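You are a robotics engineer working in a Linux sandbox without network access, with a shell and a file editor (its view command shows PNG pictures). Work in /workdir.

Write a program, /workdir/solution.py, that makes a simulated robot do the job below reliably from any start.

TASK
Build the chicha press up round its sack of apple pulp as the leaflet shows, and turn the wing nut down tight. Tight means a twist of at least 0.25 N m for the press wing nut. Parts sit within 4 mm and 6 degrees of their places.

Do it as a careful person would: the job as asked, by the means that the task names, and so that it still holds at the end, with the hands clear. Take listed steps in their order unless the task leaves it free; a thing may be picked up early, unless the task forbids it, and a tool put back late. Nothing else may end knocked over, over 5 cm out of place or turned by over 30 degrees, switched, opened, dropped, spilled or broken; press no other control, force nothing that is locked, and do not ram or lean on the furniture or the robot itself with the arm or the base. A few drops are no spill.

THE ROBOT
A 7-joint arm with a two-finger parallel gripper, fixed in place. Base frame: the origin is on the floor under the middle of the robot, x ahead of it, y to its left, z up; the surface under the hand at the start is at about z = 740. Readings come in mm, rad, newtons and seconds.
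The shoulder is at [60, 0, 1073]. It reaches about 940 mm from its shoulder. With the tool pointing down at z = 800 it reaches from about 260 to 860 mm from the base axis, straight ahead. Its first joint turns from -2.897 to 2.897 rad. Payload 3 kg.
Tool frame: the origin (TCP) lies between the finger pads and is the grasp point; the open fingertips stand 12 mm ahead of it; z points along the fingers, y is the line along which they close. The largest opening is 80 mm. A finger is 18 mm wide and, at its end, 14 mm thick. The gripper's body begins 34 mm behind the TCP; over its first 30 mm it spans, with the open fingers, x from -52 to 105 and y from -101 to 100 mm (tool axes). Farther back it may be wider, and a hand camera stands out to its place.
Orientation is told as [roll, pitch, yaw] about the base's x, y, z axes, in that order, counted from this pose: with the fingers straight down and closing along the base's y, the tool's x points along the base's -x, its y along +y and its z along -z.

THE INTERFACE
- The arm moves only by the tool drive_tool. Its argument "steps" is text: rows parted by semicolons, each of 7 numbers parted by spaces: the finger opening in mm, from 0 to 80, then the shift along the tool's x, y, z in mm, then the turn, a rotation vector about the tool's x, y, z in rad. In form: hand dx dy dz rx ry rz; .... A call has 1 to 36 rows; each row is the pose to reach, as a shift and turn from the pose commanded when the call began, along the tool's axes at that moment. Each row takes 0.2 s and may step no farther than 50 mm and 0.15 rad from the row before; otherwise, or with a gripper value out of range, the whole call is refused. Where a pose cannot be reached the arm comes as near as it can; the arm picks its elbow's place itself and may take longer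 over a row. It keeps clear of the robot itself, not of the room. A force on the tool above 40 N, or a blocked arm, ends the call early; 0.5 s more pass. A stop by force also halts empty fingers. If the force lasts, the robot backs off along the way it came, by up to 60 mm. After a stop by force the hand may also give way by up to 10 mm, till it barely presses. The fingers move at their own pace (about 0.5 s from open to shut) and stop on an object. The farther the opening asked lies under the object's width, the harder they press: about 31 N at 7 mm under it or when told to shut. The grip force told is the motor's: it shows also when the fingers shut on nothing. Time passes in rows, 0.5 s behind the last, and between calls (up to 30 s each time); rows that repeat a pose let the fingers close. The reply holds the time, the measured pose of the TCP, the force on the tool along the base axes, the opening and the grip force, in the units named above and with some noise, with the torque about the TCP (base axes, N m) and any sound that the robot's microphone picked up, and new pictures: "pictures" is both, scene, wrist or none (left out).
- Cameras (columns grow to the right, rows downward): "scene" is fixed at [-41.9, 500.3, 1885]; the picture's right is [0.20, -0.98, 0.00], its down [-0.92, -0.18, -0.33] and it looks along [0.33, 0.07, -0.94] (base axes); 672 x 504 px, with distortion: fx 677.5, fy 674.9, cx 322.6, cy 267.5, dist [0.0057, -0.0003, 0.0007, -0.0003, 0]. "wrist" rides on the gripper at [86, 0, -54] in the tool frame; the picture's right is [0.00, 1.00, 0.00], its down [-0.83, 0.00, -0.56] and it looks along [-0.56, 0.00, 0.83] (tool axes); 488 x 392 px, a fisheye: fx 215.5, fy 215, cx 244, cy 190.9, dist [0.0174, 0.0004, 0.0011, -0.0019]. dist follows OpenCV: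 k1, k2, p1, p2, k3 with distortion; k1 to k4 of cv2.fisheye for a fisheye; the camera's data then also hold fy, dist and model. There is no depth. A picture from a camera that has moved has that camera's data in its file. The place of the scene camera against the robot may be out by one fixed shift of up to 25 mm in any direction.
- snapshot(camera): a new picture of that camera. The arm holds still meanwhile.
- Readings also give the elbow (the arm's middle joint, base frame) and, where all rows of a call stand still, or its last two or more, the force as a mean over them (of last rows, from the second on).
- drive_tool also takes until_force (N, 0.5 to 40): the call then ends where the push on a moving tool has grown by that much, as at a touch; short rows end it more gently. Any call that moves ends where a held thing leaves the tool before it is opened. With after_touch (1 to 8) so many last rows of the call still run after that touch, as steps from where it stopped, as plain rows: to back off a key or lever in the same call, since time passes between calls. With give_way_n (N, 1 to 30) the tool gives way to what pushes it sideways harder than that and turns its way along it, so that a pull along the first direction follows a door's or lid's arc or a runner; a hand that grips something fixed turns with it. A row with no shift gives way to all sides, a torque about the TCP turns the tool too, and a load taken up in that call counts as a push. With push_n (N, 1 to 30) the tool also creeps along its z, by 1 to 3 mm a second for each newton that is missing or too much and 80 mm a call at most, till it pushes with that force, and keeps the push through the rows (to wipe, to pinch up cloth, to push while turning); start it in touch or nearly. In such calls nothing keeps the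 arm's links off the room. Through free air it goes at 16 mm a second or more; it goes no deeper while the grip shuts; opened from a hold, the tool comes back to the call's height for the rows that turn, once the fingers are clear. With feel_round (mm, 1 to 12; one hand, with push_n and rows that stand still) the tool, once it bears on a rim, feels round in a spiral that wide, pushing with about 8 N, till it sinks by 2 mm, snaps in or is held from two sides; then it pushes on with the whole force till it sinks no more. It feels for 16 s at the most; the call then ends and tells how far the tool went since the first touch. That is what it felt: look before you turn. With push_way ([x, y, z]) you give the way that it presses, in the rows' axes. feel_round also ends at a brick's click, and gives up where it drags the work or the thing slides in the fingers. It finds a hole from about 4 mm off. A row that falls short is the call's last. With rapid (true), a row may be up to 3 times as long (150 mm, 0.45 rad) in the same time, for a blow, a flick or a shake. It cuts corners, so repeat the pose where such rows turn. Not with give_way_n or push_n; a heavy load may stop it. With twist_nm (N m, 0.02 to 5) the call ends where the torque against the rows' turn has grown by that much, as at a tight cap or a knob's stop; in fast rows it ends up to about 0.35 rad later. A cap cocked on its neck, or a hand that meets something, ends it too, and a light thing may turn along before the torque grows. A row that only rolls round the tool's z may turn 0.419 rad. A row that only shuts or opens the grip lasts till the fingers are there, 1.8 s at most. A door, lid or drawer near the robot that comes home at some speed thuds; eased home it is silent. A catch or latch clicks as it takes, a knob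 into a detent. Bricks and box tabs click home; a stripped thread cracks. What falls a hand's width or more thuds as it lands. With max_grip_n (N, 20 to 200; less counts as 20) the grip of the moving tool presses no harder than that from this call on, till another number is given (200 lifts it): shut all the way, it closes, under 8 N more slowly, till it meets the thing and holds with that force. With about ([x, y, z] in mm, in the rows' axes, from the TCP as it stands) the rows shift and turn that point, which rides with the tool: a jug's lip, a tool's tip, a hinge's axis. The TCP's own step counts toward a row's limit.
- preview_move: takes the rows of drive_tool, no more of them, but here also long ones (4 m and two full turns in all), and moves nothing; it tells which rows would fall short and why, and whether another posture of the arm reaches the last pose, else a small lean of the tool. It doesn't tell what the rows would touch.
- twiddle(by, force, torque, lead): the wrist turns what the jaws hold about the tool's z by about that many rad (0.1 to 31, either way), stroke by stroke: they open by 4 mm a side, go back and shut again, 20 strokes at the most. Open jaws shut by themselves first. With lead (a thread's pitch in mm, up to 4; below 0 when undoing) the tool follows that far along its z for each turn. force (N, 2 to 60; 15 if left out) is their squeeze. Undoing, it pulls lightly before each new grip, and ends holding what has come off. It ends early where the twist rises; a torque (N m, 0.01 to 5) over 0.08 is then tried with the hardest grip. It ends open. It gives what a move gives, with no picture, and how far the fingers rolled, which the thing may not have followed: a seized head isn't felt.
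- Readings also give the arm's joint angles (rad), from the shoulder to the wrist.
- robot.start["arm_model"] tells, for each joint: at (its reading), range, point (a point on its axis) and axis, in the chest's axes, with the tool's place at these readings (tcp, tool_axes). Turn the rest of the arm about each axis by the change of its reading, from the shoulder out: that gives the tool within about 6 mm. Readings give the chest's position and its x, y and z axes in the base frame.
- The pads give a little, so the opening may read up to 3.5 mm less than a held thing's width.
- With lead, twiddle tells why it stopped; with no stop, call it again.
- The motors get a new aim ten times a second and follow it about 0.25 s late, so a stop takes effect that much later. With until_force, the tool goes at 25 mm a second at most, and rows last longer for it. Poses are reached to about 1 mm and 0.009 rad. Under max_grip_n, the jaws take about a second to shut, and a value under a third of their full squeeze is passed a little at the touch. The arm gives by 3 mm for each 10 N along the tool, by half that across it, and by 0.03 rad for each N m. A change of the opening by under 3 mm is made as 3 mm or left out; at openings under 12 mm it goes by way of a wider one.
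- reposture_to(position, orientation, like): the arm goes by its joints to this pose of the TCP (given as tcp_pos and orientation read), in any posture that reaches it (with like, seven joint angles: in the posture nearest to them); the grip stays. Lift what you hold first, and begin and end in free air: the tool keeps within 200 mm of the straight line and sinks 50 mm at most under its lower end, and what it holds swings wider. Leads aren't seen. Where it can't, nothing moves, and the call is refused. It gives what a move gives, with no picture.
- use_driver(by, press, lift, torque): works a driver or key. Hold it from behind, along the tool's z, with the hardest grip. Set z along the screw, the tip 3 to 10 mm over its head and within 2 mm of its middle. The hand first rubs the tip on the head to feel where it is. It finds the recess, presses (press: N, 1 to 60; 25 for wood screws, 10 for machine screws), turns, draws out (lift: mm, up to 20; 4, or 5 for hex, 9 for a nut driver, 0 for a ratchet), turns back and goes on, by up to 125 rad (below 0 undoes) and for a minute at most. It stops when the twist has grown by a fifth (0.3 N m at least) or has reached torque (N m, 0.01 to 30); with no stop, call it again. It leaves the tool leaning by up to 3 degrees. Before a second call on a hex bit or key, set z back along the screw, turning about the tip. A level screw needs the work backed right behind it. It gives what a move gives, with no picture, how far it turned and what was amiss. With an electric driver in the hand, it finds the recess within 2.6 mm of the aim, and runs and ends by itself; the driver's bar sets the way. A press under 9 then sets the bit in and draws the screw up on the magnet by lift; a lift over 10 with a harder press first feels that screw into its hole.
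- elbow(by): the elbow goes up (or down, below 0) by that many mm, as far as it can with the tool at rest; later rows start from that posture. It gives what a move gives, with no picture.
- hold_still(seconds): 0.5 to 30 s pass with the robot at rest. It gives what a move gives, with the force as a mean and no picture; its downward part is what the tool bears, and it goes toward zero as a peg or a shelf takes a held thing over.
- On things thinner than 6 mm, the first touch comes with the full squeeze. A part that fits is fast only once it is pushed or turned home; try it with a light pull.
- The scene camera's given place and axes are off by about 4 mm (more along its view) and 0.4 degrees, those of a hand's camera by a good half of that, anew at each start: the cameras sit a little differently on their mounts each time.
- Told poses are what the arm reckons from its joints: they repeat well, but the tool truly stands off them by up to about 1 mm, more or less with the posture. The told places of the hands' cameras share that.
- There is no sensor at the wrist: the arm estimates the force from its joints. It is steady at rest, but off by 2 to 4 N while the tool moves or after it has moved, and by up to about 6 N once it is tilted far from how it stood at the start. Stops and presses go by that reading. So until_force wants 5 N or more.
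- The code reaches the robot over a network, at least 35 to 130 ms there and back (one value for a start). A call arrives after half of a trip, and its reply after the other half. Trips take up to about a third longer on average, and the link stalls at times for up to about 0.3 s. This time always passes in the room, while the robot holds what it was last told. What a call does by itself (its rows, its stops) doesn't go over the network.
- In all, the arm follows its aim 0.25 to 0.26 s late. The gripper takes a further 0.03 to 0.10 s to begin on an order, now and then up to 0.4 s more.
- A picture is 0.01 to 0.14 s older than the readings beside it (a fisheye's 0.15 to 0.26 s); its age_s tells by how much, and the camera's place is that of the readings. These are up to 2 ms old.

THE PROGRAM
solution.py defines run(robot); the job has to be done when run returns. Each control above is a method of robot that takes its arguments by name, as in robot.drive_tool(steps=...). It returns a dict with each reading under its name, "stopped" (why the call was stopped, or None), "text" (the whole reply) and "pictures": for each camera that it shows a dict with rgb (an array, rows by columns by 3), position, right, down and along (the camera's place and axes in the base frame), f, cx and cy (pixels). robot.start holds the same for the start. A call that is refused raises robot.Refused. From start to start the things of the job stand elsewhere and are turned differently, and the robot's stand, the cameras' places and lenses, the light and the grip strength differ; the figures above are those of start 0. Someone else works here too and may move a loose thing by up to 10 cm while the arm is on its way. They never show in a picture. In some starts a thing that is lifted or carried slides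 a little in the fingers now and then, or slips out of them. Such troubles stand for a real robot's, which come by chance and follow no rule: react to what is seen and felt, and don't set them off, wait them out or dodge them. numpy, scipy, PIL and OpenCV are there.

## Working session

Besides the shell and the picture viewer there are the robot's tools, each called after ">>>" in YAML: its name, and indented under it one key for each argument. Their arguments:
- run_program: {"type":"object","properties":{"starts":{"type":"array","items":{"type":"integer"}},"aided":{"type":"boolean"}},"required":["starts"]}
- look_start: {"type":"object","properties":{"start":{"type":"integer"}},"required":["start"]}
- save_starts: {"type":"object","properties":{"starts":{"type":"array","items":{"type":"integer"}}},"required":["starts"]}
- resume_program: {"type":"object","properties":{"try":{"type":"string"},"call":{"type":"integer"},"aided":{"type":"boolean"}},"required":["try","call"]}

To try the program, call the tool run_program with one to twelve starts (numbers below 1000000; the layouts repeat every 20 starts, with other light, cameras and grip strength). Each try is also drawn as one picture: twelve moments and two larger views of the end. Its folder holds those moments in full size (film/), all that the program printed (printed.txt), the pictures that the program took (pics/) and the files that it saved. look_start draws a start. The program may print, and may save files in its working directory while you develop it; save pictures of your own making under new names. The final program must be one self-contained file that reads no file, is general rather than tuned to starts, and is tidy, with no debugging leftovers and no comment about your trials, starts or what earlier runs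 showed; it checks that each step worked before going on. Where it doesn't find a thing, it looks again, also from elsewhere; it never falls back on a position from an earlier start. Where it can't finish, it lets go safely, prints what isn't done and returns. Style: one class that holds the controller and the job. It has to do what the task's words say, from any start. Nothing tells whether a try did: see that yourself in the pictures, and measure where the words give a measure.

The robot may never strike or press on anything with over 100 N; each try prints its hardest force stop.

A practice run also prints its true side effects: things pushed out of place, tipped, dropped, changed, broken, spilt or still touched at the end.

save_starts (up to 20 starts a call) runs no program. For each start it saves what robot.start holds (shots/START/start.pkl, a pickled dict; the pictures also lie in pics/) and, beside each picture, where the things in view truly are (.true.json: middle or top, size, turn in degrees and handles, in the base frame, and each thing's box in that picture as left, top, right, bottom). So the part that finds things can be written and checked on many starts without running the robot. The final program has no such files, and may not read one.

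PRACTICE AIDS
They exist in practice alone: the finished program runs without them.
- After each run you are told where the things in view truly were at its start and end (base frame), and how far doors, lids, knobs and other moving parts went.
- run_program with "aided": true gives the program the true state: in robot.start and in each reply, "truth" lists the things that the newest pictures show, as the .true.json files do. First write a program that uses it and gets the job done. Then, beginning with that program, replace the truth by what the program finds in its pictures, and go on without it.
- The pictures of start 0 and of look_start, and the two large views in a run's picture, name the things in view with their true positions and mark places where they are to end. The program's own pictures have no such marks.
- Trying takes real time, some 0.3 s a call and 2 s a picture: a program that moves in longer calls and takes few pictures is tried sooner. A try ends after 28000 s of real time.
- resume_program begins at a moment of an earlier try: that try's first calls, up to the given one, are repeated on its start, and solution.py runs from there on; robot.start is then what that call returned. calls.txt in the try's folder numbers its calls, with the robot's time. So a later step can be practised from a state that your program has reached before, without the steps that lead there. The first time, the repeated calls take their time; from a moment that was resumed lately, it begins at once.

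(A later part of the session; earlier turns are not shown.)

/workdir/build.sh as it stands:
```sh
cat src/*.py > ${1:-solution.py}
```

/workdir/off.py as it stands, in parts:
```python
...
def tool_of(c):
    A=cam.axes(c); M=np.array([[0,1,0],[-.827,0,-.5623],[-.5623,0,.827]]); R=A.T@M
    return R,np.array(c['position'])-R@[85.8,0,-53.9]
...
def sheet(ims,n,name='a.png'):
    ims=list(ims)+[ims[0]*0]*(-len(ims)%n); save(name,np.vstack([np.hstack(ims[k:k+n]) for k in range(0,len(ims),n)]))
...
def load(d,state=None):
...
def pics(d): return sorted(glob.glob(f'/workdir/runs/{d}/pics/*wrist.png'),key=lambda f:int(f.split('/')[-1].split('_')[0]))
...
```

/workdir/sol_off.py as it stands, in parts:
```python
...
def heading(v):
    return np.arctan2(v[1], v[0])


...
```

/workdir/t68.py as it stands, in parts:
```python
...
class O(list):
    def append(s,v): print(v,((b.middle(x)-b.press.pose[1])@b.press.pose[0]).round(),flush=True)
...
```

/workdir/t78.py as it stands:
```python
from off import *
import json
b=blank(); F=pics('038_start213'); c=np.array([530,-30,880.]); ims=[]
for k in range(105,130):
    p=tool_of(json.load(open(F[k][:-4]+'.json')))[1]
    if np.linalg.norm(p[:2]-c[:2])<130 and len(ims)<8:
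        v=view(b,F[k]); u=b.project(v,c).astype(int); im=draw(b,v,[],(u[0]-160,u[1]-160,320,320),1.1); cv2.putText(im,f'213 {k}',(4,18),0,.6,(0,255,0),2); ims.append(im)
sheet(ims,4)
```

View /workdir/v/a.png

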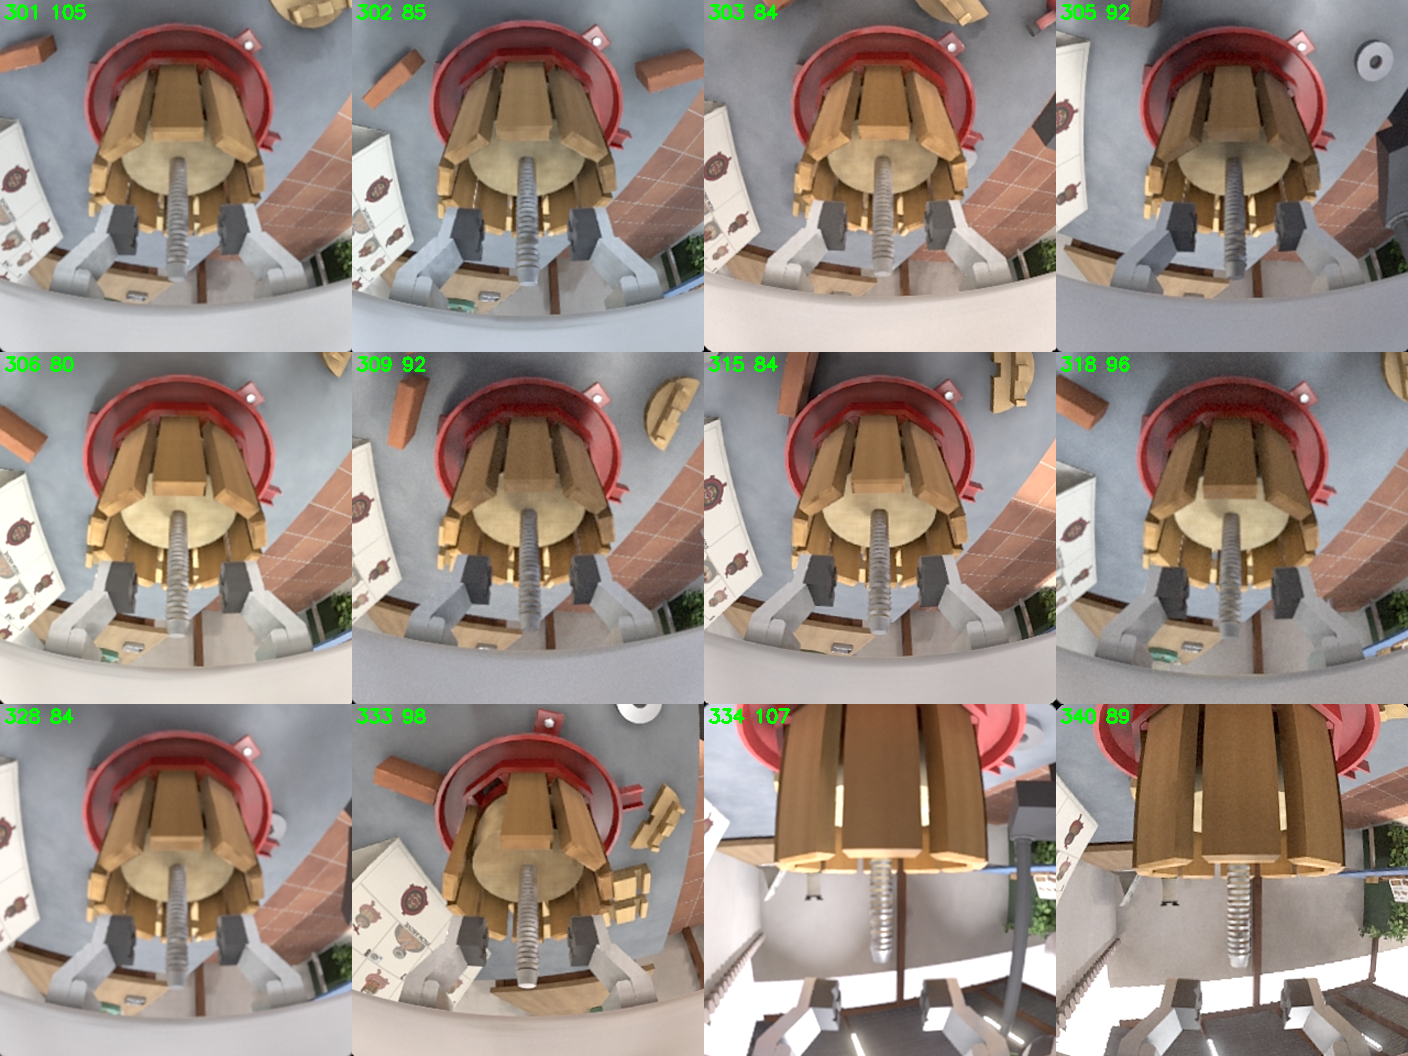

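```bash
cd /workdir && export OMP_NUM_THREADS=1 OPENBLAS_NUM_THREADS=1 && sed -e "s/038_start213/039_start333/; s/range(105,130)/range(99,135)/; s/213 {k}/333 {k}/" t78.py > t79.py && python t79.py && cat > t80.py <<'E'
from off import *
import json,sys
d=sys.argv[1]; F=pics(d); C=[l.split() for l in open(f'runs/{d}/calls.txt')]
n=[c for c in C if c[-1]=='snapshot']; F=F[len(F)-len(n):]; k=0
for c in C:
    s=' '.join(c)
    if c[-1]=='snapshot':
        R,p=tool_of(json.load(open(F[k][:-4]+'.json'))); s+=f'  pic {k} at {p.round()} z {R[:,2].round(2)} yaw {np.degrees(heading(-R[:,0])):.0f}'; k+=1
    if float(sys.argv[2])<float(c[1])<float(sys.argv[3]): print(s)
E
python t80.py 038_start208 1020 1260; cat src/10_arm.py
```

```text
520 1020.2 s drive_tool
521 1020.3 s snapshot  pic 181 at [400. 496. 996.] z [-0.    0.01 -1.  ] yaw 40
522 1023.9 s drive_tool
523 1024.0 s snapshot  pic 182 at [401. 492. 996.] z [ 0. -0. -1.] yaw -28
524 1032.8 s drive_tool
525 1034.2 s reposture_to
526 1036.0 s drive_tool
527 1036.1 s snapshot  pic 183 at [299. 392. 836.] z [ 0.24  0.24 -0.94] yaw 45
528 1039.2 s drive_tool
529 1039.3 s snapshot  pic 184 at [300. 394. 785.] z [ 0.24  0.24 -0.94] yaw 45
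530 1041.4 s drive_tool
531 1043.6 s drive_tool
532 1046.6 s drive_tool
533 1050.9 s drive_tool
534 1051.1 s snapshot  pic 185 at [401. 492. 996.] z [ 0. -0. -1.] yaw -37
535 1054.6 s drive_tool
536 1054.7 s snapshot  pic 186 at [401. 495. 996.] z [ 0.    0.01 -1.  ] yaw 30
537 1058.2 s drive_tool
538 1058.4 s snapshot  pic 187 at [397. 498. 995.] z [ 0. -0. -1.] yaw 98
539 1061.9 s drive_tool
540 1062.0 s snapshot  pic 188 at [394. 494. 995.] z [-0. -0. -1.] yaw 165
541 1065.5 s drive_tool
542 1065.6 s snapshot  pic 189 at [395. 491. 996.] z [-0.  0. -1.] yaw -127
543 1069.1 s drive_tool
544 1069.2 s snapshot  pic 190 at [317. 416. 965.] z [ 0. -0. -1.] yaw -128
545 1073.3 s drive_tool
546 1073.4 s snapshot  pic 191 at [312. 387. 940.] z [ 0.  0. -1.] yaw 143
547 1077.2 s drive_tool
548 1078.5 s reposture_to
549 1080.0 s reposture_to
550 1081.8 s reposture_to
551 1083.3 s reposture_to
552 1084.5 s drive_tool
553 1084.7 s snapshot  pic 192 at [306. 401. 890.] z [-0.01  0.   -1.  ] yaw 53
554 1089.0 s drive_tool
555 1089.1 s snapshot  pic 193 at [289. 404. 940.] z [ 0.01 -0.   -1.  ] yaw -37
556 1100.4 s drive_tool
557 1100.5 s snapshot  pic 194 at [297. 395. 838.] z [ 0.48  0.13 -0.87] yaw 15
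558 1103.6 s drive_tool
559 1103.7 s snapshot  pic 195 at [299. 395. 785.] z [ 0.49  0.13 -0.86] yaw 15
560 1105.8 s drive_tool
561 1106.8 s drive_tool
562 1108.5 s drive_tool
563 1113.8 s drive_tool
564 1114.0 s snapshot  pic 196 at [253. 455. 807.] z [ 0.48  0.13 -0.87] yaw 15
565 1120.6 s drive_tool
566 1122.8 s drive_tool
567 1122.9 s snapshot  pic 197 at [401. 491. 992.] z [-0.35  0.36 -0.86] yaw 135
568 1124.0 s drive_tool
569 1128.7 s drive_tool
570 1129.9 s drive_tool
571 1131.3 s drive_tool
572 1131.5 s snapshot  pic 198 at [ 401.  491. 1001.] z [-0.35  0.35 -0.87] yaw 135
573 1134.0 s drive_tool
574 1134.8 s reposture_to
575 1137.7 s reposture_to
576 1138.9 s reposture_to
577 1140.1 s reposture_to
578 1141.5 s reposture_to
579 1146.2 s drive_tool
580 1147.9 s drive_tool
581 1149.9 s drive_tool
582 1150.0 s snapshot  pic 199 at [524. 337. 840.] z [ 0.01 -0.   -1.  ] yaw -1
583 1153.1 s drive_tool
584 1153.2 s snapshot  pic 200 at [524. 338. 788.] z [ 0.  0. -1.] yaw -0
585 1155.3 s drive_tool
586 1156.5 s drive_tool
587 1158.2 s drive_tool
588 1158.3 s snapshot  pic 201 at [524. 338. 810.] z [ 0.   -0.01 -1.  ] yaw -1
589 1162.2 s drive_tool
590 1162.3 s snapshot  pic 202 at [579. 255. 773.] z [ 0. -0. -1.] yaw 58
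591 1164.7 s drive_tool
592 1166.0 s drive_tool
593 1167.4 s drive_tool
594 1169.9 s drive_tool
595 1170.0 s snapshot  pic 203 at [578. 254. 836.] z [ 0. -0. -1.] yaw 95
596 1173.1 s drive_tool
597 1173.2 s snapshot  pic 204 at [576. 255. 785.] z [ 0.  0. -1.] yaw 92
598 1175.3 s drive_tool
599 1176.3 s drive_tool
600 1177.3 s drive_tool
601 1178.5 s drive_tool
602 1180.2 s drive_tool
603 1180.3 s snapshot  pic 205 at [576. 255. 806.] z [ 0.  0. -1.] yaw 92
604 1184.6 s drive_tool
605 1184.7 s snapshot  pic 206 at [398. 495. 994.] z [ 0.01 -0.02 -1.  ] yaw 124
606 1185.9 s drive_tool
607 1186.9 s drive_tool
608 1189.7 s drive_tool
609 1193.9 s drive_tool
610 1195.8 s drive_tool
611 1197.2 s drive_tool
612 1197.3 s snapshot  pic 207 at [ 400.  495. 1022.] z [-0.01 -0.   -1.  ] yaw 2
613 1197.5 s snapshot  pic 208 at [ 400.  495. 1022.] z [-0.01 -0.   -1.  ] yaw 2
614 1202.1 s drive_tool
615 1205.5 s drive_tool
616 1207.5 s drive_tool
617 1208.8 s drive_tool
618 1214.8 s drive_tool
619 1216.4 s drive_tool
620 1217.8 s drive_tool
621 1218.0 s snapshot  pic 209 at [ 398.  493. 1011.] z [ 0.01 -0.   -1.  ] yaw 2
622 1222.5 s drive_tool
623 1226.0 s drive_tool
624 1228.0 s drive_tool
625 1229.2 s drive_tool
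626 1238.8 s drive_tool
627 1240.5 s drive_tool
628 1241.7 s drive_tool
629 1241.8 s snapshot  pic 210 at [ 397.  493. 1009.] z [ 0. -0. -1.] yaw 2
630 1246.4 s drive_tool
631 1249.9 s drive_tool
632 1251.9 s drive_tool
633 1252.9 s drive_tool
634 1253.9 s drive_tool
635 1255.2 s drive_tool

    def __init__(self, robot):
        self.robot = robot
        self.setbacks = Trouble, robot.Refused, ValueError, LookupError     # the last two: nothing to fit or plan with
        self.shapes, self.grasps = shapes(), grasps()
        self.things, self.seen_on_table, self.places = [], [], []
        self.mishaps = []               # tool poses at which something went wrong
        self.nooks = []                 # spots from which a part had to be pushed
        self.jams = []                  # spots and directions in which a part would not be pushed
        self.phantoms = []              # parts that were not there when the hand came for them
        self.held = self.press = None
        self.mount, self.white = np.zeros(6), np.zeros(2)
        self.random = np.random.default_rng(0)
        self.note(robot.start)
        self.asked = min(self.opening, 80.0)
        self.lens = compose(inverse(self.tool), camera_pose(robot.start['pictures']['wrist']))
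        self.shoulder = np.add(robot.start['chest position'], robot.start['arm_model']['point'][0])
        self.roll_range = robot.start['arm_model']['range'][6]

    # ------------------------------------------------------------------ moving

    def note(self, reply):
        """Takes in a reply's readings and tells whether the call was stopped."""
        axes = Rotation.from_euler('xyz', reply['orientation']).as_matrix() @ DOWN
        self.set_tool((axes, np.array(reply['tcp_pos'], float)))
        self.opening, self.joints, self.reply = reply['grip_width'], np.array(reply['joint angles']), reply
        return bool(reply['stopped'])

    def set_tool(self, pose):
        self.tool = pose
        if self.held:
            self.held.part.pose = compose(pose, self.held.pose)

    def send(self, rows, **limits):
        steps = ';'.join(' '.join(f'{v:.4f}' for v in (self.asked, *row)) for row in rows)
        return self.note(self.robot.drive_tool(steps=steps, **limits))

    def drive(self, poses, pace=45.0, **limits):
        """Takes the tool through poses at a pace in mm per row; tells whether it was stopped."""
        path, last = [], self.tool
        for pose in poses:
            shift, spin = pose[1] - last[1], turn_vector(pose[0] @ last[0].T)
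            count = max(1, int(np.ceil(max(np.linalg.norm(shift) / pace, np.linalg.norm(spin) / 0.125))))
            path += [(turn(spin * k / count) @ last[0], last[1] + shift * k / count) for k in range(1, count + 1)]
            last = pose
        while path:
            local = [compose(inverse(self.tool), pose) for pose in path[:36]]
            rows = list(itertools.takewhile(lambda row: np.linalg.norm(row[3:]) < 1.8,
                                            (np.r_[shift, turn_vector(axes)] for axes, shift in local)))
            if not rows or np.linalg.norm(rows[0][:3]) > 50 or np.linalg.norm(rows[0][3:]) > 0.15:
                raise Trouble('the arm does not follow its path')
            if self.send(rows, **limits):
                return True
            path = path[len(rows):]
        return False

    def settle(self, pose, tolerance=0.6):
        """Corrects the tool's pose till the foot of the held part, or the TCP, is where it should be."""
        point = np.zeros(3)
        if self.held:
            cloud = self.held.part.shape.cloud @ self.held.pose[0].T + self.held.pose[1]
            heights = cloud @ pose[0][2]
            point = cloud[heights < heights.min() + 3].mean(0)
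        for _ in range(2):
            error = (self.tool[0] - pose[0]) @ point + self.tool[1] - pose[1]
            if np.linalg.norm(error * (1, 1, 0.5)) < tolerance:
                break
            self.drive([pose, pose], 10)

    def set_opening(self, width):
        self.asked = float(np.clip(width, 0, 80))
        self.send([np.zeros(6)] * 2)

    def look(self):
        """A new view from the hand camera."""
        picture = self.robot.snapshot(camera='wrist')['pictures']['wrist']
        self.set_tool(compose(camera_pose(picture), inverse(self.lens)))
        return self.make_view(picture, self.tool)

    def posture(self, axes, points, easy_reach=685):
        """How the arm stands, with its elbow well up, for one tool pose or many, and how much that strains it."""
        def dot(a, b):
            return (a * b).sum(-1)

        def mix(a, b, angle):
            return np.cos(angle)[..., None] * a + np.sin(angle)[..., None] * b

        along = axes[..., None, :, 2]
        foot = points[..., None, :] - HAND_LENGTH * along - self.shoulder
        level = unit(np.cross(Z, foot))
        ahead = unit(np.cross(along, level))
        link = mix(ahead, np.cross(along, ahead), np.linspace(-1.5, 1.5, 21))
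        side, wrist = np.cross(link, along), foot - WRIST_OFFSET * link
        reach, straight, level = np.linalg.norm(wrist, axis=-1), unit(wrist), unit(np.cross(Z, wrist))
        up = np.cross(straight, level)
        dip = np.arccos(np.clip((reach ** 2 + FOREARM ** 2 - UPPER_ARM ** 2) / (2 * reach * FOREARM), -1, 1))
        sine = dot(straight, side) / np.tan(dip + FOREARM_KINK) / np.hypot(dot(up, side), dot(level, side))
        swivel = np.arcsin(np.clip(sine, -1, 1)) - np.arctan2(dot(up, side), dot(level, side))
        up = mix(up, level, swivel)
        fore, hinge = mix(straight, -up, dip + FOREARM_KINK), np.cross(up, straight)
        bend = np.arctan2(dot(fore, link), dot(fore, along))
        twist = np.arctan2(dot(np.cross(hinge, side), fore), dot(hinge, side))
        middle = np.mean(self.roll_range)
        roll = wrap(np.arctan2(dot(axes[..., None, :, 0], side), -dot(axes[..., None, :, 0], link)), middle - np.pi)
        excess = np.maximum([(reach - easy_reach) / 10, (240 - reach) / 10, (-0.3 - bend) / 0.1,
                             (abs(twist) - 1.0) / 0.3, (abs(swivel) - 0.15) / 0.3, (abs(sine) > 1) * 9.0], 0)
        strain = np.where(excess.max(0) > 2.2, np.inf, (excess ** 2).sum(0))
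        elbow = wrist - FOREARM * mix(straight, -up, dip)
        lift = np.arctan2(dot(elbow, np.cross(level, Z)), elbow[..., 2]) - UPPER_ARM_KINK
        swing, fold = np.arctan2(wrist[..., 1], wrist[..., 0]), np.arccos(fore[..., 2]) - lift
        strain += np.maximum((abs(roll - middle) - np.ptp(self.roll_range) / 2 + 0.3) / 0.25, 0) ** 2
        table = np.stack([strain, reach, swing, lift, 0 * lift, fold, twist, bend, roll], -1)
        table = np.concatenate([table, wrist + self.shoulder, side, fore], -1)
        best = ((excess[2:] ** 2).sum(0) + swivel ** 2 + 0.05 * twist ** 2).argmin(-1)
        table = np.take_along_axis(table, best[..., None, None], -2)[..., 0, :]
        wrist, side, fore = np.split(table[..., 9:], 3, -1)
        offsets = (0, 0), (75, 0), (65, 90), (0, 130), (0, 230)
        balls = np.stack([wrist + aside * side - back * fore for aside, back in offsets], -2)
        return Record(strain=table[..., 0], reach=table[..., 1], joints=table[..., 2:9], balls=balls)

    def to_polar(self, pose, roll=None):
        """A tool pose as azimuth, radius and height round the shoulder, lean (two numbers) and spin."""
        offset = pose[1] - self.shoulder
        axes = turn(-heading(offset) * Z) @ pose[0]
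        lean = unit(np.cross(-Z, axes[:, 2])) * np.arccos(np.clip(-axes[2, 2], -1, 1))
        roll = self.posture(*pose).joints[6] if roll is None else roll
        spin = wrap(heading(-turn(-lean) @ axes[:, 0]), -roll - np.pi)
        return np.array([heading(offset), np.hypot(*offset[:2]), pose[1][2], lean[0], lean[1], spin])

    def from_polar(self, polar):
        azimuth, radius, height, forward, sideways, spin = polar
        facing = turn(azimuth * Z)
        return (facing @ turn([forward, sideways, 0]) @ turn(spin * Z) @ DOWN,
                self.shoulder * [1, 1, 0] + facing @ (radius, 0, height))

    def cloud(self, without=()):
        """Points on all the things that stand about."""
        skipped = [*without, self.held and self.held.part]
        return np.vstack([np.full((1, 3), 1e4)] + [t.shape.cloud @ t.pose[0].T + t.pose[1] for t in self.things
                                                   if not any(t is other for other in skipped)])

    @staticmethod
    def arm_gap(balls, cloud, radius=68):
        """The gap that wrist and forearm, taken as balls, keep from a cloud and from the table."""
        tall = cloud[cloud[:, 2] > balls[:, 2].min() - radius - 22]
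        return np.linalg.norm(tall[:, None] - balls, axis=2).min(initial=balls[:, 2].min() - TABLE) - radius

    def sway_gap(self, pose, cloud):
        """The gap that wrist and forearm keep even where the arm has swung its elbow aside."""
        ring = turn(np.outer(np.arange(12) * np.pi / 6, Z)) @ (115, 0, -HAND_LENGTH) @ pose[0].T + pose[1]
        return min(self.arm_gap(ring, cloud), self.arm_gap(self.posture(*pose).balls, cloud, 110))

    def room(self, pose, opening, cloud):
        """The gaps that the fingers, and the rest of the hand and arm, keep from a cloud and from the table."""
        local, arm = (cloud - pose[1]) @ pose[0], self.arm_gap(self.posture(*pose).balls, cloud)
        solids, gaps = hand_solids(round(opening)), []
        for group in (solids[:6], solids[6:]):
            low, high = np.min([s.low for s in group], 0), np.max([s.high for s in group], 0)
            near = local[((local > low - 25) & (local < high + 25)).all(1)]
            lowest = min(np.minimum(pose[0][2] * s.low, pose[0][2] * s.high).sum() for s in group)
            gaps.append(min([gap_to(s, near).min(initial=25) for s in group] + [pose[1][2] + lowest - TABLE + 2.5]))
        return gaps[0], min(gaps[1], arm)

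    def free_gap(self, pose, cloud):
        """The gap that the hand and what it holds keep from everything else."""
        gap = min(self.room(pose, self.opening, cloud))
        if self.held:
            form, (axes, origin) = self.held.part.shape, compose(pose, self.held.pose)
            height = (form.cloud @ axes[2]).min() + origin[2] - TABLE
            gap = min(gap, height, self.clearance(form, (axes, origin), cloud))
        return gap

    @staticmethod
    def clearance(form, pose, cloud):
        """The gap between a cloud and a shape in some pose, negative where they overlap."""
        near = (cloud[np.linalg.norm(cloud - pose[1], axis=1) < form.size + 25] - pose[1]) @ pose[0]
        return min(gap_to(s, near).min(initial=25) for s in form.bulk)

    def within_reach(self, polar, least=222, most=708):
        """A polar pose as a plain one, moved in or out till the wrist is so far from the shoulder."""
        for _ in range(3):
            reach = self.posture(*self.from_polar(polar)).reach
            if least <= reach <= most:
                break
            polar = polar + np.eye(6)[1] * (np.clip(reach, least, most) - reach)
        return self.from_polar(polar)

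    @staticmethod
    def sweep(first, last):
        """Polar poses in even steps from one to another."""
        change = last - first
        length = np.linalg.norm(change[:3] * [max(first[1], last[1]), 1, 1])
        count = np.ceil(max(length / 40, (abs(change[0] + change[5]) + np.linalg.norm(change[3:5])) / 0.115, 1))
        return np.linspace(first, last, int(count) + 1)

    def skirt(self, path):
        """Bends a polar path round the press, as far as its ends keep off it."""
        centre = self.to_polar(self.press.pose, 0)[:2]
        scale = np.array([centre[1], 1])
        for _ in range(4):
            offsets = (path[:, :2] - centre) * scale
            distances = np.linalg.norm(offsets, axis=1, keepdims=True)
            path[:, :2] = centre + unit(offsets) * np.maximum(distances, min(125, distances[[0, -1]].min())) / scale
            path = np.vstack([self.sweep(a, b)[:-1] for a, b in zip(path, path[1:])] + [path[-1]])
        return path

    def route(self, goal):
        """Paths up and across, then down to a pose, with room to spare. A held part is turned first and kept low."""
        def gap(pose):
            return min(self.free_gap(pose, cloud), self.sway_gap(pose, cloud))
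        first, last = self.to_polar(self.tool, self.joints[6]), self.to_polar(goal)
        cloud, ends = self.cloud(), np.array([first, last])
        ends[:, 2] = ends[:, 2].min() if self.held else ends[:, 2].max()
        across = self.sweep(*ends)
        if self.held:
            early = 1 - len(self.sweep(*(ends * [1, 1, 1, 1, 1, 0]))) / len(across)
            turned = np.r_[ends[0, :5], ends[0, 5] + max(early, 0) * (ends[1, 5] - ends[0, 5])]
            across = np.vstack([self.sweep(ends[0], turned)[:-1], self.skirt(self.sweep(turned, ends[1]))])
        spare = 20 if len(across) > 3 else min(20, gap(self.tool) - 1, gap(goal) - 1)
        for polar in across[1:-1]:
            while polar[2] < TABLE + 450 and gap(self.within_reach(polar)) <= spare:
                polar[2] += 25
        across[[0, -1], 2] = first[2], last[2]
        steps = np.arange(len(across))
        slope = 45 * bool(self.held) * np.maximum(abs(steps - steps[:, None]) - 1, 0)
        across[:, 2] = (across[:, 2] - slope).max(1)
        over, down = [*self.sweep(first, across[0])[1:], *across[1:]], self.sweep(across[-1], last)[1:-1]
        return [self.within_reach(polar) for polar in over], [self.within_reach(polar) for polar in down] + [goal, goal]

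    def reposture(self, pose, joints):
        """Goes by the joints to a pose, in the posture nearest to this one."""
        angles = Rotation.from_matrix(pose[0] @ DOWN).as_euler('xyz')
        self.note(self.robot.reposture_to(position=pose[1].tolist(), orientation=angles.tolist(), like=joints.tolist()))

    def straighten(self):
        """Brings the elbow back up where it has drifted aside, in steps so small that the tool stays where it is."""
        pose, joints = self.tool, self.posture(*self.tool).joints
        joints[6] = wrap(joints[6], self.joints[6] - np.pi)
        if abs(joints[6] - self.joints[6]) > 0.12:
            with contextlib.suppress(self.robot.Refused):
                for like in np.linspace(self.joints, joints, 2 + int(abs(joints - self.joints).max() / 0.45))[1:]:
                    self.reposture(pose, like)

    def travel(self, goal, opening=None):
        """Goes through free air to a pose. Where the forearm will come near something, the elbow is put right first."""
        self.asked = self.asked if opening is None else opening
        over, down = self.route(goal)
        if self.sway_gap(shifted(goal, -80 * Z), self.cloud()) > 20:
            stopped = self.drive(over + down)
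        elif not (stopped := self.drive(over)):
            self.straighten()
            stopped = self.drive(down)
        if stopped or np.linalg.norm(self.tool[1] - goal[1]) > 8 or angle_between(self.tool[0], goal[0]) > 0.08:
            raise Trouble(f'the arm did not get to its goal ({self.reply["stopped"]})')
```

View /workdir/v/a.png

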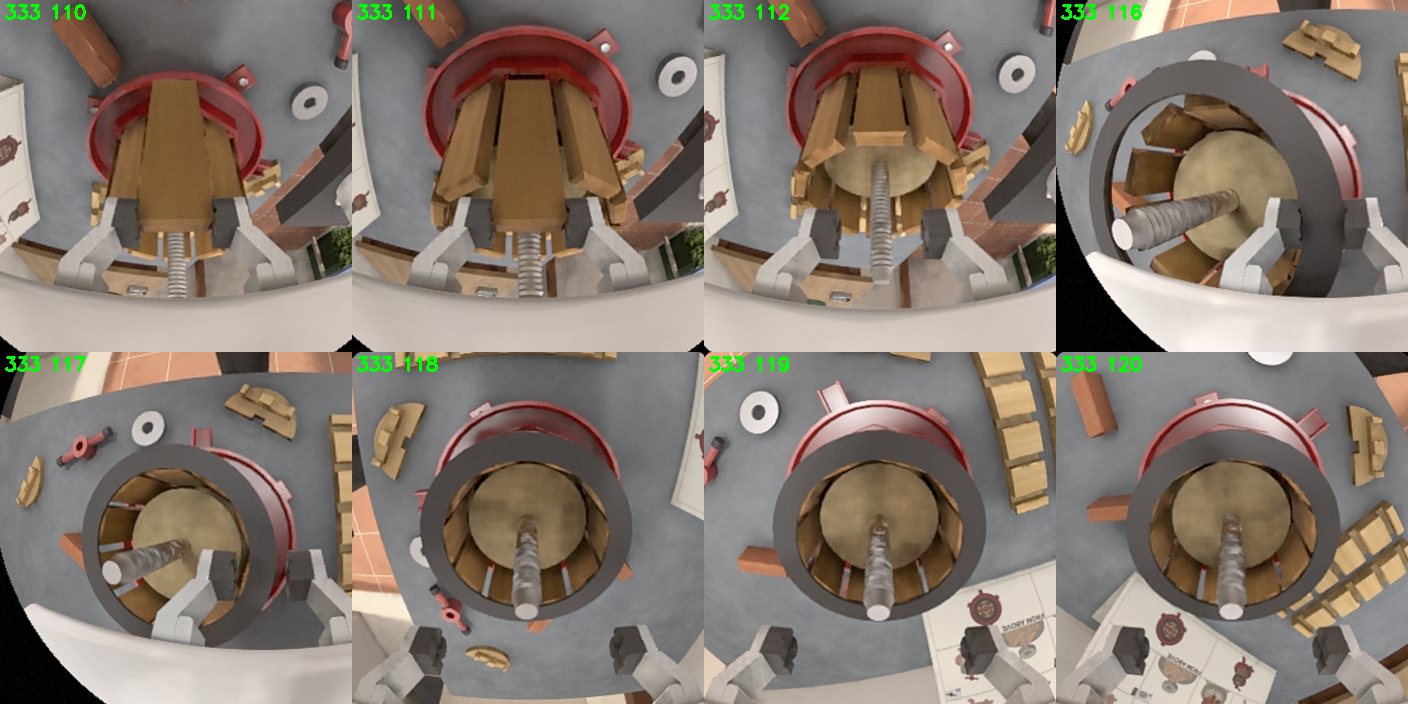

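```bash
cd /workdir && export OMP_NUM_THREADS=1 OPENBLAS_NUM_THREADS=1 && python t80.py 038_start208 170 620 | cut -c1-110 | awk '{ if ($4=="snapshot") print; else printf "%s:%s ", $1, substr($4,1,3) }' | cut -c1-200
```

```text
71:dri 72 171.0 s snapshot  pic 30 at [379. 665. 936.] z [ 0.26  0.01 -0.96] yaw -177
73:dri 74 174.2 s snapshot  pic 31 at [378. 664. 883.] z [ 0.25  0.02 -0.97] yaw -176
75:dri 76:dri 77:dri 78:dri 79:dri 80 182.0 s snapshot  pic 32 at [352. 649. 906.] z [ 0.26  0.02 -0.96] yaw -175
81:dri 82 186.4 s snapshot  pic 33 at [345. 597. 948.] z [ 0.11 -0.23 -0.97] yaw 118
83:dri 84 190.3 s snapshot  pic 34 at [368. 552. 933.] z [ 0.11 -0.24 -0.97] yaw 118
85:dri 86:dri 87:dri 88:dri 89:dri 90 197.5 s snapshot  pic 35 at [368. 553. 969.] z [ 0.11 -0.23 -0.97] yaw 119
91:dri 92:dri 93 203.5 s snapshot  pic 36 at [394. 492. 996.] z [-0. -0. -1.] yaw -138
94:dri 95 207.2 s snapshot  pic 37 at [394. 496. 995.] z [-0. -0. -1.] yaw 154
96:dri 97 210.8 s snapshot  pic 38 at [397. 498. 995.] z [ 0.    0.01 -1.  ] yaw 87
98:dri 99 214.5 s snapshot  pic 39 at [401. 495. 995.] z [ 0.  0. -1.] yaw 20
100:dri 101 218.1 s snapshot  pic 40 at [400. 491. 995.] z [ 0. -0. -1.] yaw -47
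102:dri 103 231.1 s snapshot  pic 41 at [266. 337. 937.] z [ 0.11  0.08 -0.99] yaw 39
104:dri 105 234.3 s snapshot  pic 42 at [266. 339. 884.] z [ 0.11  0.09 -0.99] yaw 37
106:dri 107:dri 108:dri 109 240.9 s snapshot  pic 43 at [357. 339. 906.] z [ 0.11  0.08 -0.99] yaw 38
110:dri 111:dri 112:dri 113:dri 114 254.4 s snapshot  pic 44 at [416. 606. 947.] z [-0.01 -0.12 -0.99] yaw -99
115:dri 116 258.3 s snapshot  pic 45 at [407. 557. 933.] z [-0.02 -0.13 -0.99] yaw -99
117:dri 118:dri 119:dri 120 263.2 s snapshot  pic 46 at [407. 557. 970.] z [-0.02 -0.13 -0.99] yaw -100
121:dri 122 266.4 s snapshot  pic 47 at [395. 492. 995.] z [-0.  0. -1.] yaw -133
123:dri 124 270.1 s snapshot  pic 48 at [394. 496. 995.] z [ 0.   -0.01 -1.  ] yaw 160
125:dri 126 273.7 s snapshot  pic 49 at [397. 498. 996.] z [-0.  0. -1.] yaw 93
127:dri 128 277.4 s snapshot  pic 50 at [401. 495. 995.] z [ 0.  0. -1.] yaw 26
129:dri 130 281.0 s snapshot  pic 51 at [400. 492. 996.] z [-0. -0. -1.] yaw -42
131:dri 132:dri 133 294.5 s snapshot  pic 52 at [156. 418. 937.] z [ 0.03  0.13 -0.99] yaw 79
134:dri 135 297.7 s snapshot  pic 53 at [155. 419. 884.] z [ 0.03  0.13 -0.99] yaw 79
136:dri 137:dri 138:dri 139:dri 140:dri 141 306.3 s snapshot  pic 54 at [233. 464. 905.] z [ 0.03  0.14 -0.99] yaw 78
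142:dri 143:dri 144:rep 145:dri 146 318.0 s snapshot  pic 55 at [478. 575. 947.] z [-0.08 -0.09 -0.99] yaw -135
147:dri 148 321.9 s snapshot  pic 56 at [443. 539. 934.] z [-0.09 -0.08 -0.99] yaw -135
149:dri 150:dri 151:dri 152:dri 153:dri 154 328.9 s snapshot  pic 57 at [442. 539. 969.] z [-0.08 -0.09 -0.99] yaw -136
155:dri 156 331.1 s snapshot  pic 58 at [396. 491. 995.] z [-0.  0. -1.] yaw -128
157:dri 158 334.8 s snapshot  pic 59 at [393. 496. 995.] z [ 0. -0. -1.] yaw 165
159:dri 160 338.5 s snapshot  pic 60 at [397. 498. 995.] z [-0.  0. -1.] yaw 97
161:dri 162 342.1 s snapshot  pic 61 at [401. 496. 996.] z [-0. -0. -1.] yaw 30
163:dri 164 345.8 s snapshot  pic 62 at [401. 491. 995.] z [-0.  0. -1.] yaw -37
165:dri 166:dri 167 358.2 s snapshot  pic 63 at [379. 758. 938.] z [-0.01  0.26 -0.97] yaw 94
168:dri 169 361.4 s snapshot  pic 64 at [379. 757. 886.] z [-0.02  0.26 -0.97] yaw 92
170:dri 171:dri 172:dri 173:dri 174 370.0 s snapshot  pic 65 at [353. 682. 908.] z [-0.01  0.26 -0.97] yaw 92
175:dri 176 375.7 s snapshot  pic 66 at [511. 512. 949.] z [-0.23 -0.04 -0.97] yaw -172
177:dri 178 379.6 s snapshot  pic 67 at [463. 505. 935.] z [-0.25 -0.05 -0.97] yaw -171
179:dri 180:dri 181:dri 182 384.8 s snapshot  pic 68 at [461. 504. 969.] z [-0.24 -0.05 -0.97] yaw -171
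183:dri 184:dri 185:rep 186:rep 187:dri 188 398.6 s snapshot  pic 69 at [282. 766. 922.] z [ 0.45  0.54 -0.71] yaw 50
189:dri 190 401.7 s snapshot  pic 70 at [283. 768. 869.] z [ 0.44  0.55 -0.71] yaw 51
191:dri 192:dri 193:dri 194:dri 195:dri 196 410.4 s snapshot  pic 71 at [236. 689. 891.] z [ 0.45  0.54 -0.71] yaw 50
197:dri 198 415.5 s snapshot  pic 72 at [287. 471. 932.] z [-0.11  0.67 -0.73] yaw 99
199:dri 200 419.4 s snapshot  pic 73 at [336. 479. 919.] z [-0.1   0.67 -0.74] yaw 99
201:dri 202:dri 203:dri 204:dri 205:dri 206 426.3 s snapshot  pic 74 at [335. 478. 956.] z [-0.1   0.67 -0.74] yaw 99
207:dri 208 428.4 s snapshot  pic 75 at [ 341.  480. 1019.] z [-0.09  0.63 -0.77] yaw 86
209:dri 210 429.7 s snapshot  pic 76 at [ 340.  480. 1018.] z [-0.08  0.62 -0.78] yaw 85
211:dri 212 430.9 s snapshot  pic 77 at [ 340.  480. 1017.] z [-0.07  0.62 -0.78] yaw 85
213:dri 214 432.4 s snapshot  pic 78 at [ 342.  480. 1014.] z [-0.06  0.6  -0.8 ] yaw 91
215:dri 216 433.9 s snapshot  pic 79 at [ 343.  480. 1013.] z [-0.05  0.59 -0.81] yaw 98
217:dri 218:dri 219:dri 220:dri 221:dri 222:dri 223:dri 224:dri 225:dri 226:rep 227:dri 228:dri 229 462.2 s snapshot  pic 80 at [401. 492. 995.] z [ 0.01 -0.   -1.  ] yaw -32
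230:dri 231 466.0 s snapshot  pic 81 at [400. 495. 995.] z [-0.  0. -1.] yaw 35
232:dri 233 469.6 s snapshot  pic 82 at [396. 498. 995.] z [-0.  0. -1.] yaw 102
234:dri 235 473.3 s snapshot  pic 83 at [394. 495. 995.] z [ 0.  0. -1.] yaw 169
236:dri 237 476.9 s snapshot  pic 84 at [396. 491. 995.] z [ 0.  0. -1.] yaw -123
238:dri 239 492.0 s snapshot  pic 85 at [ 372.  512. 1015.] z [ 0.  0. -1.] yaw -131
240:dri 241 496.3 s snapshot  pic 86 at [ 377.  445. 1015.] z [-0. -0. -1.] yaw 139
242:dri 243 500.8 s snapshot  pic 87 at [331. 464. 940.] z [-0.  0. -1.] yaw 50
244:dri 245 505.2 s snapshot  pic 88 at [329. 485. 940.] z [-0. -0. -1.] yaw -40
246:dri 247 512.4 s snapshot  pic 89 at [334. 470. 996.] z [ 0.13  0.13 -0.98] yaw 8
248:dri 249 515.6 s snapshot  pic 90 at [334. 469. 943.] z [ 0.12  0.13 -0.98] yaw 9
250:dri 251:dri 252:dri 253 520.7 s snapshot  pic 91 at [333. 469. 966.] z [ 0.12  0.12 -0.98] yaw 9
254:dri 255 523.8 s snapshot  pic 92 at [283. 476. 952.] z [ 0.14  0.03 -0.99] yaw 9
256:dri 257 527.7 s snapshot  pic 93 at [333. 483. 942.] z [ 0.13  0.02 -0.99] yaw 9
258:dri 259:dri 260:dri 261:dri 262:dri 263 535.1 s snapshot  pic 94 at [332. 483. 974.] z [ 0.1   0.02 -0.99] yaw 9
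264:dri 265 538.2 s snapshot  pic 95 at [401. 493. 995.] z [ 0. -0. -1.] yaw -26
266:dri 267 541.9 s snapshot  pic 96 at [400. 496. 995.] z [-0. -0. -1.] yaw 42
268:dri 269 545.6 s snapshot  pic 97 at [396. 497. 995.] z [ 0.  0. -1.] yaw 109
270:dri 271 549.2 s snapshot  pic 98 at [394. 494. 996.] z [ 0.    0.01 -1.  ] yaw 176
272:dri 273 552.9 s snapshot  pic 99 at [396. 491. 995.] z [-0.  0. -1.] yaw -116
274:dri 275:dri 276:rep 277:rep 278:dri 279 568.5 s snapshot  pic 100 at [327. 798. 937.] z [-0.14  0.48 -0.87] yaw 106
280:dri 281 571.8 s snapshot  pic 101 at [326. 798. 886.] z [-0.13  0.48 -0.87] yaw 105
282:dri 283:dri 284:dri 285 579.0 s snapshot  pic 102 at [295. 686. 907.] z [-0.16  0.47 -0.87] yaw 109
286:dri 287 584.7 s snapshot  pic 103 at [313. 410. 946.] z [ 0.35  0.36 -0.86] yaw 44
288:dri 289 588.6 s snapshot  pic 104 at [348. 445. 933.] z [ 0.35  0.35 -0.87] yaw 44
290:dri 291:dri 292:dri 293 593.4 s snapshot  pic 105 at [348. 444. 972.] z [ 0.34  0.36 -0.87] yaw 45
294:dri 295:dri 296 607.5 s snapshot  pic 106 at [136. 725. 937.] z [-0.07 -0.12 -0.99] yaw -122
297:dri 298 610.7 s snapshot  pic 107 at [136. 726. 884.] z [-0.07 -0.12 -0.99] yaw -122
299:dri 300:dri 301:dri 302 615.8 s snapshot  pic 108 at [135. 725. 907.] z [-0.07 -0.12 -0.99] yaw -122
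```

```bash
cd /workdir && export OMP_NUM_THREADS=1 OPENBLAS_NUM_THREADS=1 && cat > t81.py <<'E'
from off import *
import sys
d=sys.argv[1]; F=pics(d); n=sum(l.split()[-1]=='snapshot' for l in open(f'runs/{d}/calls.txt')); F=F[len(F)-n:]; ims=[]
for k in map(int,sys.argv[2:]):
    im=cv2.imread(F[k])[:,:,::-1].copy(); cv2.putText(im,str(k),(4,18),0,.6,(0,255,0),2); ims.append(im)
sheet(ims,3)
E
python t81.py 038_start208 71 72 73 74 75 79 80 87 90
```

```text
(no output)
```

View /workdir/v/a.png

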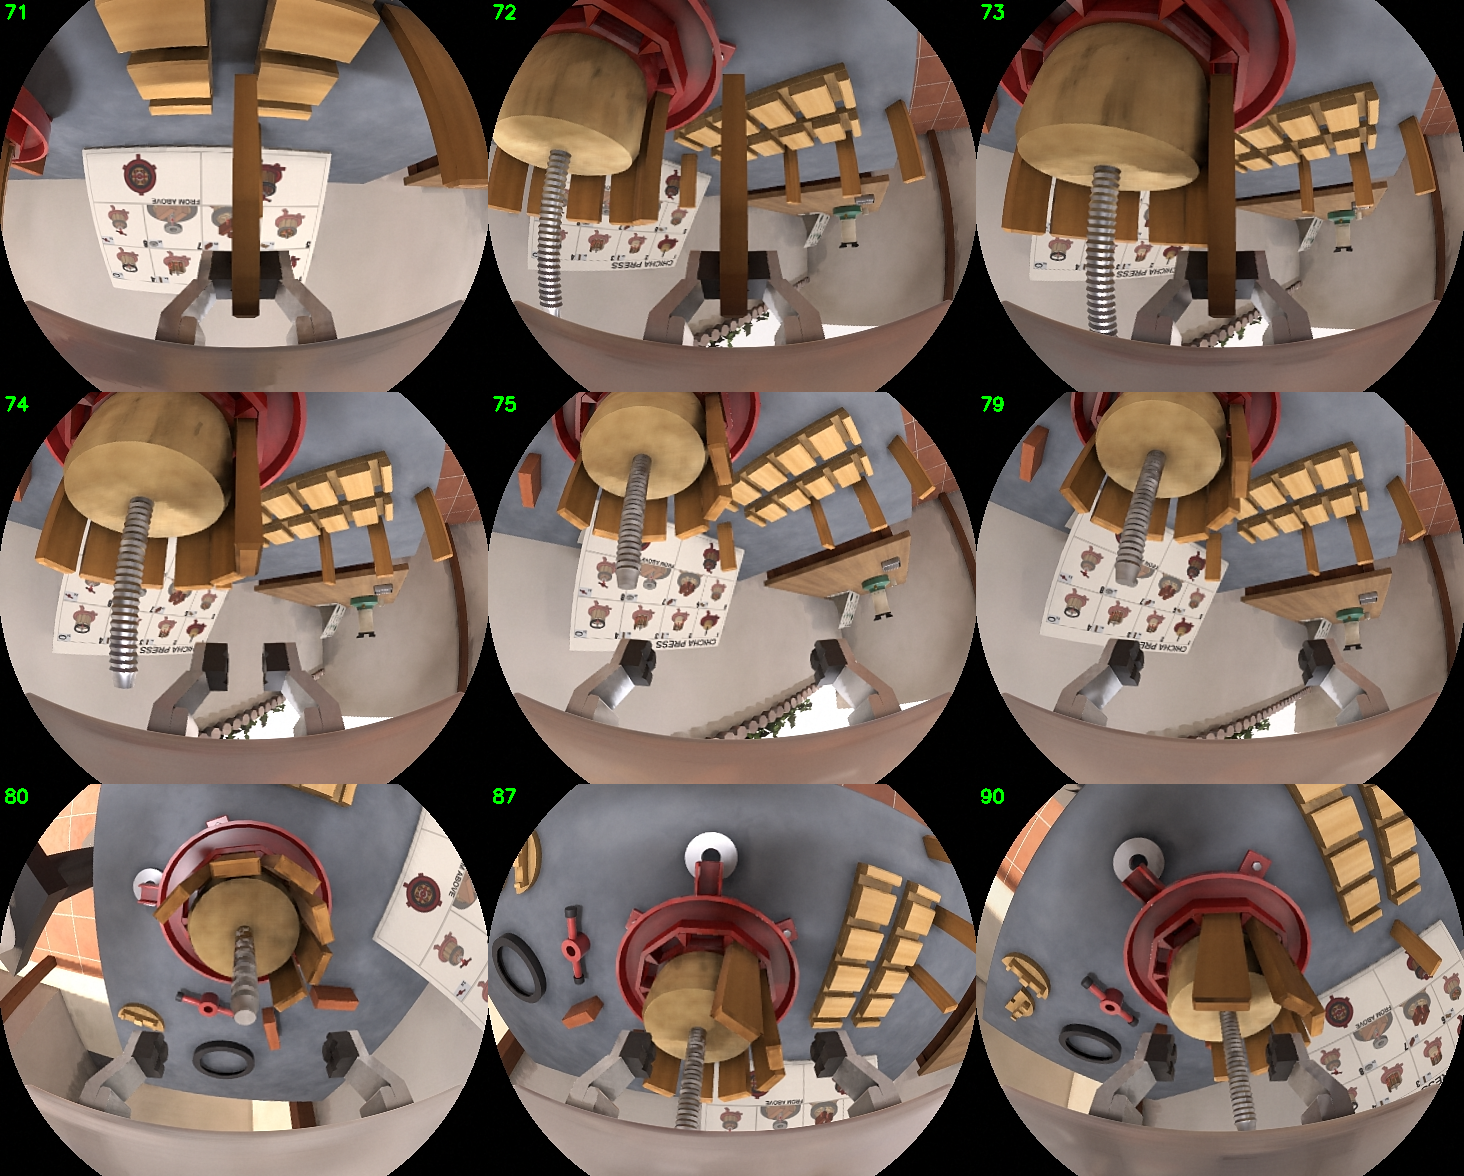

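```bash
cd /workdir && cp solution.py final_v1.py && md5sum final_v1.py runs/039_start301/solution.py && cat > solution.py <<'E'
import numpy as np
def run(robot):
    s = robot.start
    print(s['text'])
    r = robot.hold_still(seconds=0.5)
    print(r['text'])
    print(robot.preview_move(steps='80 0 0 -20 0 0 0; 80 0 0 -20 0 0 0.3; 80 0 0 -20 0 0 -0.3; 80 0 0 -20 0 0.3 0; 80 0 0 -20 0 -0.3 0; 80 0 0 -20 0.3 0 0; 80 0 0 -20 -0.3 0 0')['text'])
E
```

```text
9c67b8caca6b1f9b784b4234bc830c30  final_v1.py
9c67b8caca6b1f9b784b4234bc830c30  runs/039_start301/solution.py
```

>>> resume_program:
  try: "038_start208"
  call: 209

```text
start 208: the program ran to its end; ended at 431 s after 2 calls; force stops 0; side effects: none; picture: runs/040_start208/film.png
truly, at the start (base frame, mm): oak stave middle [238.0, 519.0, 797.0], turned -82.0 degrees; oak stave middle [378.0, 761.0, 797.0], turned 3.0 degrees; oak stave middle [266.0, 339.0, 797.0], turned -51.0 degrees; oak stave middle [37.0, 542.0, 797.0], turned 85.0 degrees; oak stave middle [380.0, 665.0, 797.0], turned 93.0 degrees; oak stave middle [284.0, 772.0, 797.0], turned -129.0 degrees; oak stave middle [323.0, 804.0, 797.0], turned 16.0 degrees; oak stave middle [154.0, 420.0, 797.0], turned 169.0 degrees; oak stave middle [59.0, 653.0, 797.0], turned 42.0 degrees; oak stave middle [134.0, 725.0, 797.0], turned 148.0 degrees; iron hoop middle [698.0, 242.0, 749.0], turned 39.0 degrees; half plate middle [475.0, 185.0, 755.0], turned 36.0 degrees; press block middle [626.0, 545.0, 762.0], turned 141.0 degrees; half plate middle [571.0, 111.0, 755.0], turned -55.0 degrees; press block middle [636.0, 408.0, 762.0], turned 71.0 degrees; thrust washer middle [301.0, 397.0, 746.0], turned -82.0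 degrees
truly, at the end (base frame, mm): oak stave middle [339.0, 524.0, 847.0], turned -117.0 degrees; oak stave middle [459.0, 505.0, 847.0], turned 99.0 degrees; oak stave middle [406.0, 558.0, 847.0], turned 171.0 degrees; oak stave middle [37.0, 542.0, 797.0], turned 85.0 degrees; oak stave middle [366.0, 554.0, 848.0], turned 27.0 degrees; oak stave middle [334.0, 480.0, 852.0], turned -81.0 degrees; oak stave middle [323.0, 804.0, 797.0], turned 16.0 degrees; oak stave middle [441.0, 540.0, 847.0], turned -45.0 degrees; oak stave middle [59.0, 653.0, 797.0], turned 42.0 degrees; oak stave middle [134.0, 725.0, 797.0], turned 148.0 degrees; half plate middle [475.0, 185.0, 755.0], turned 36.0 degrees; press block middle [626.0, 545.0, 762.0], turned 141.0 degrees; half plate middle [571.0, 111.0, 755.0], turned -55.0 degrees; press block middle [636.0, 408.0, 762.0], turned 71.0 degrees; thrust washer middle [301.0, 397.0, 746.0], turned -82.0 degrees; stave rack middle [233.0, 615.0, 753.0], turned -45.0 degrees
time: 429.6
tcp_pos: [340.1, 480.1, 1017.7]
orientation: [0.134, -0.669, 1.485]
contact_force: [-0.5, -1.4, -0.4]
wrist_torque: [0.39, 0.02, -0.35]
grip_width: 79.7
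grip_force: 0.1
joint angles: [0.129, 0.414, 0.78, 1.864, -2.709, -0.569, 2.091]
elbow: [232.0, 81.0, 1338.9]
out of reach, approached as far as the arm can: row 2 (row 2: joint 6, 7 at its end (1 is at the shoulder); short by 4.0 mm and 0.07 rad)
joints allow a turn about the tool's z of: [0.0, -5.76]
chest position: [-0.2, 0.1, 1072.9]
chest axes: [[1.0, 0.0, 0.0], [0.0, 1.0, 0.0], [0.0, 0.0, 1.0]]
time: 430.7
tcp_pos: [340.4, 480.0, 1017.8]
orientation: [0.134, -0.669, 1.484]
contact_force: [-0.5, -1.3, -0.3]
mean force: [-0.42, -1.31, -0.41]
wrist_torque: [0.34, 0.0, -0.33]
grip_width: 79.7
grip_force: 0.0
joint angles: [0.129, 0.414, 0.78, 1.864, -2.709, -0.569, 2.091]
elbow: [232.0, 81.0, 1338.9]
chest position: [-0.2, 0.1, 1072.9]
chest axes: [[1.0, 0.0, 0.0], [0.0, 1.0, 0.0], [0.0, 0.0, 1.0]]
would fall short: row 1, 2, 3, 4, 5, 7 (row 1: joint 6, 7 at its end (1 is at the shoulder); short by 11.0 mm and 0.0 rad; another posture of the arm reaches the last pose)
```

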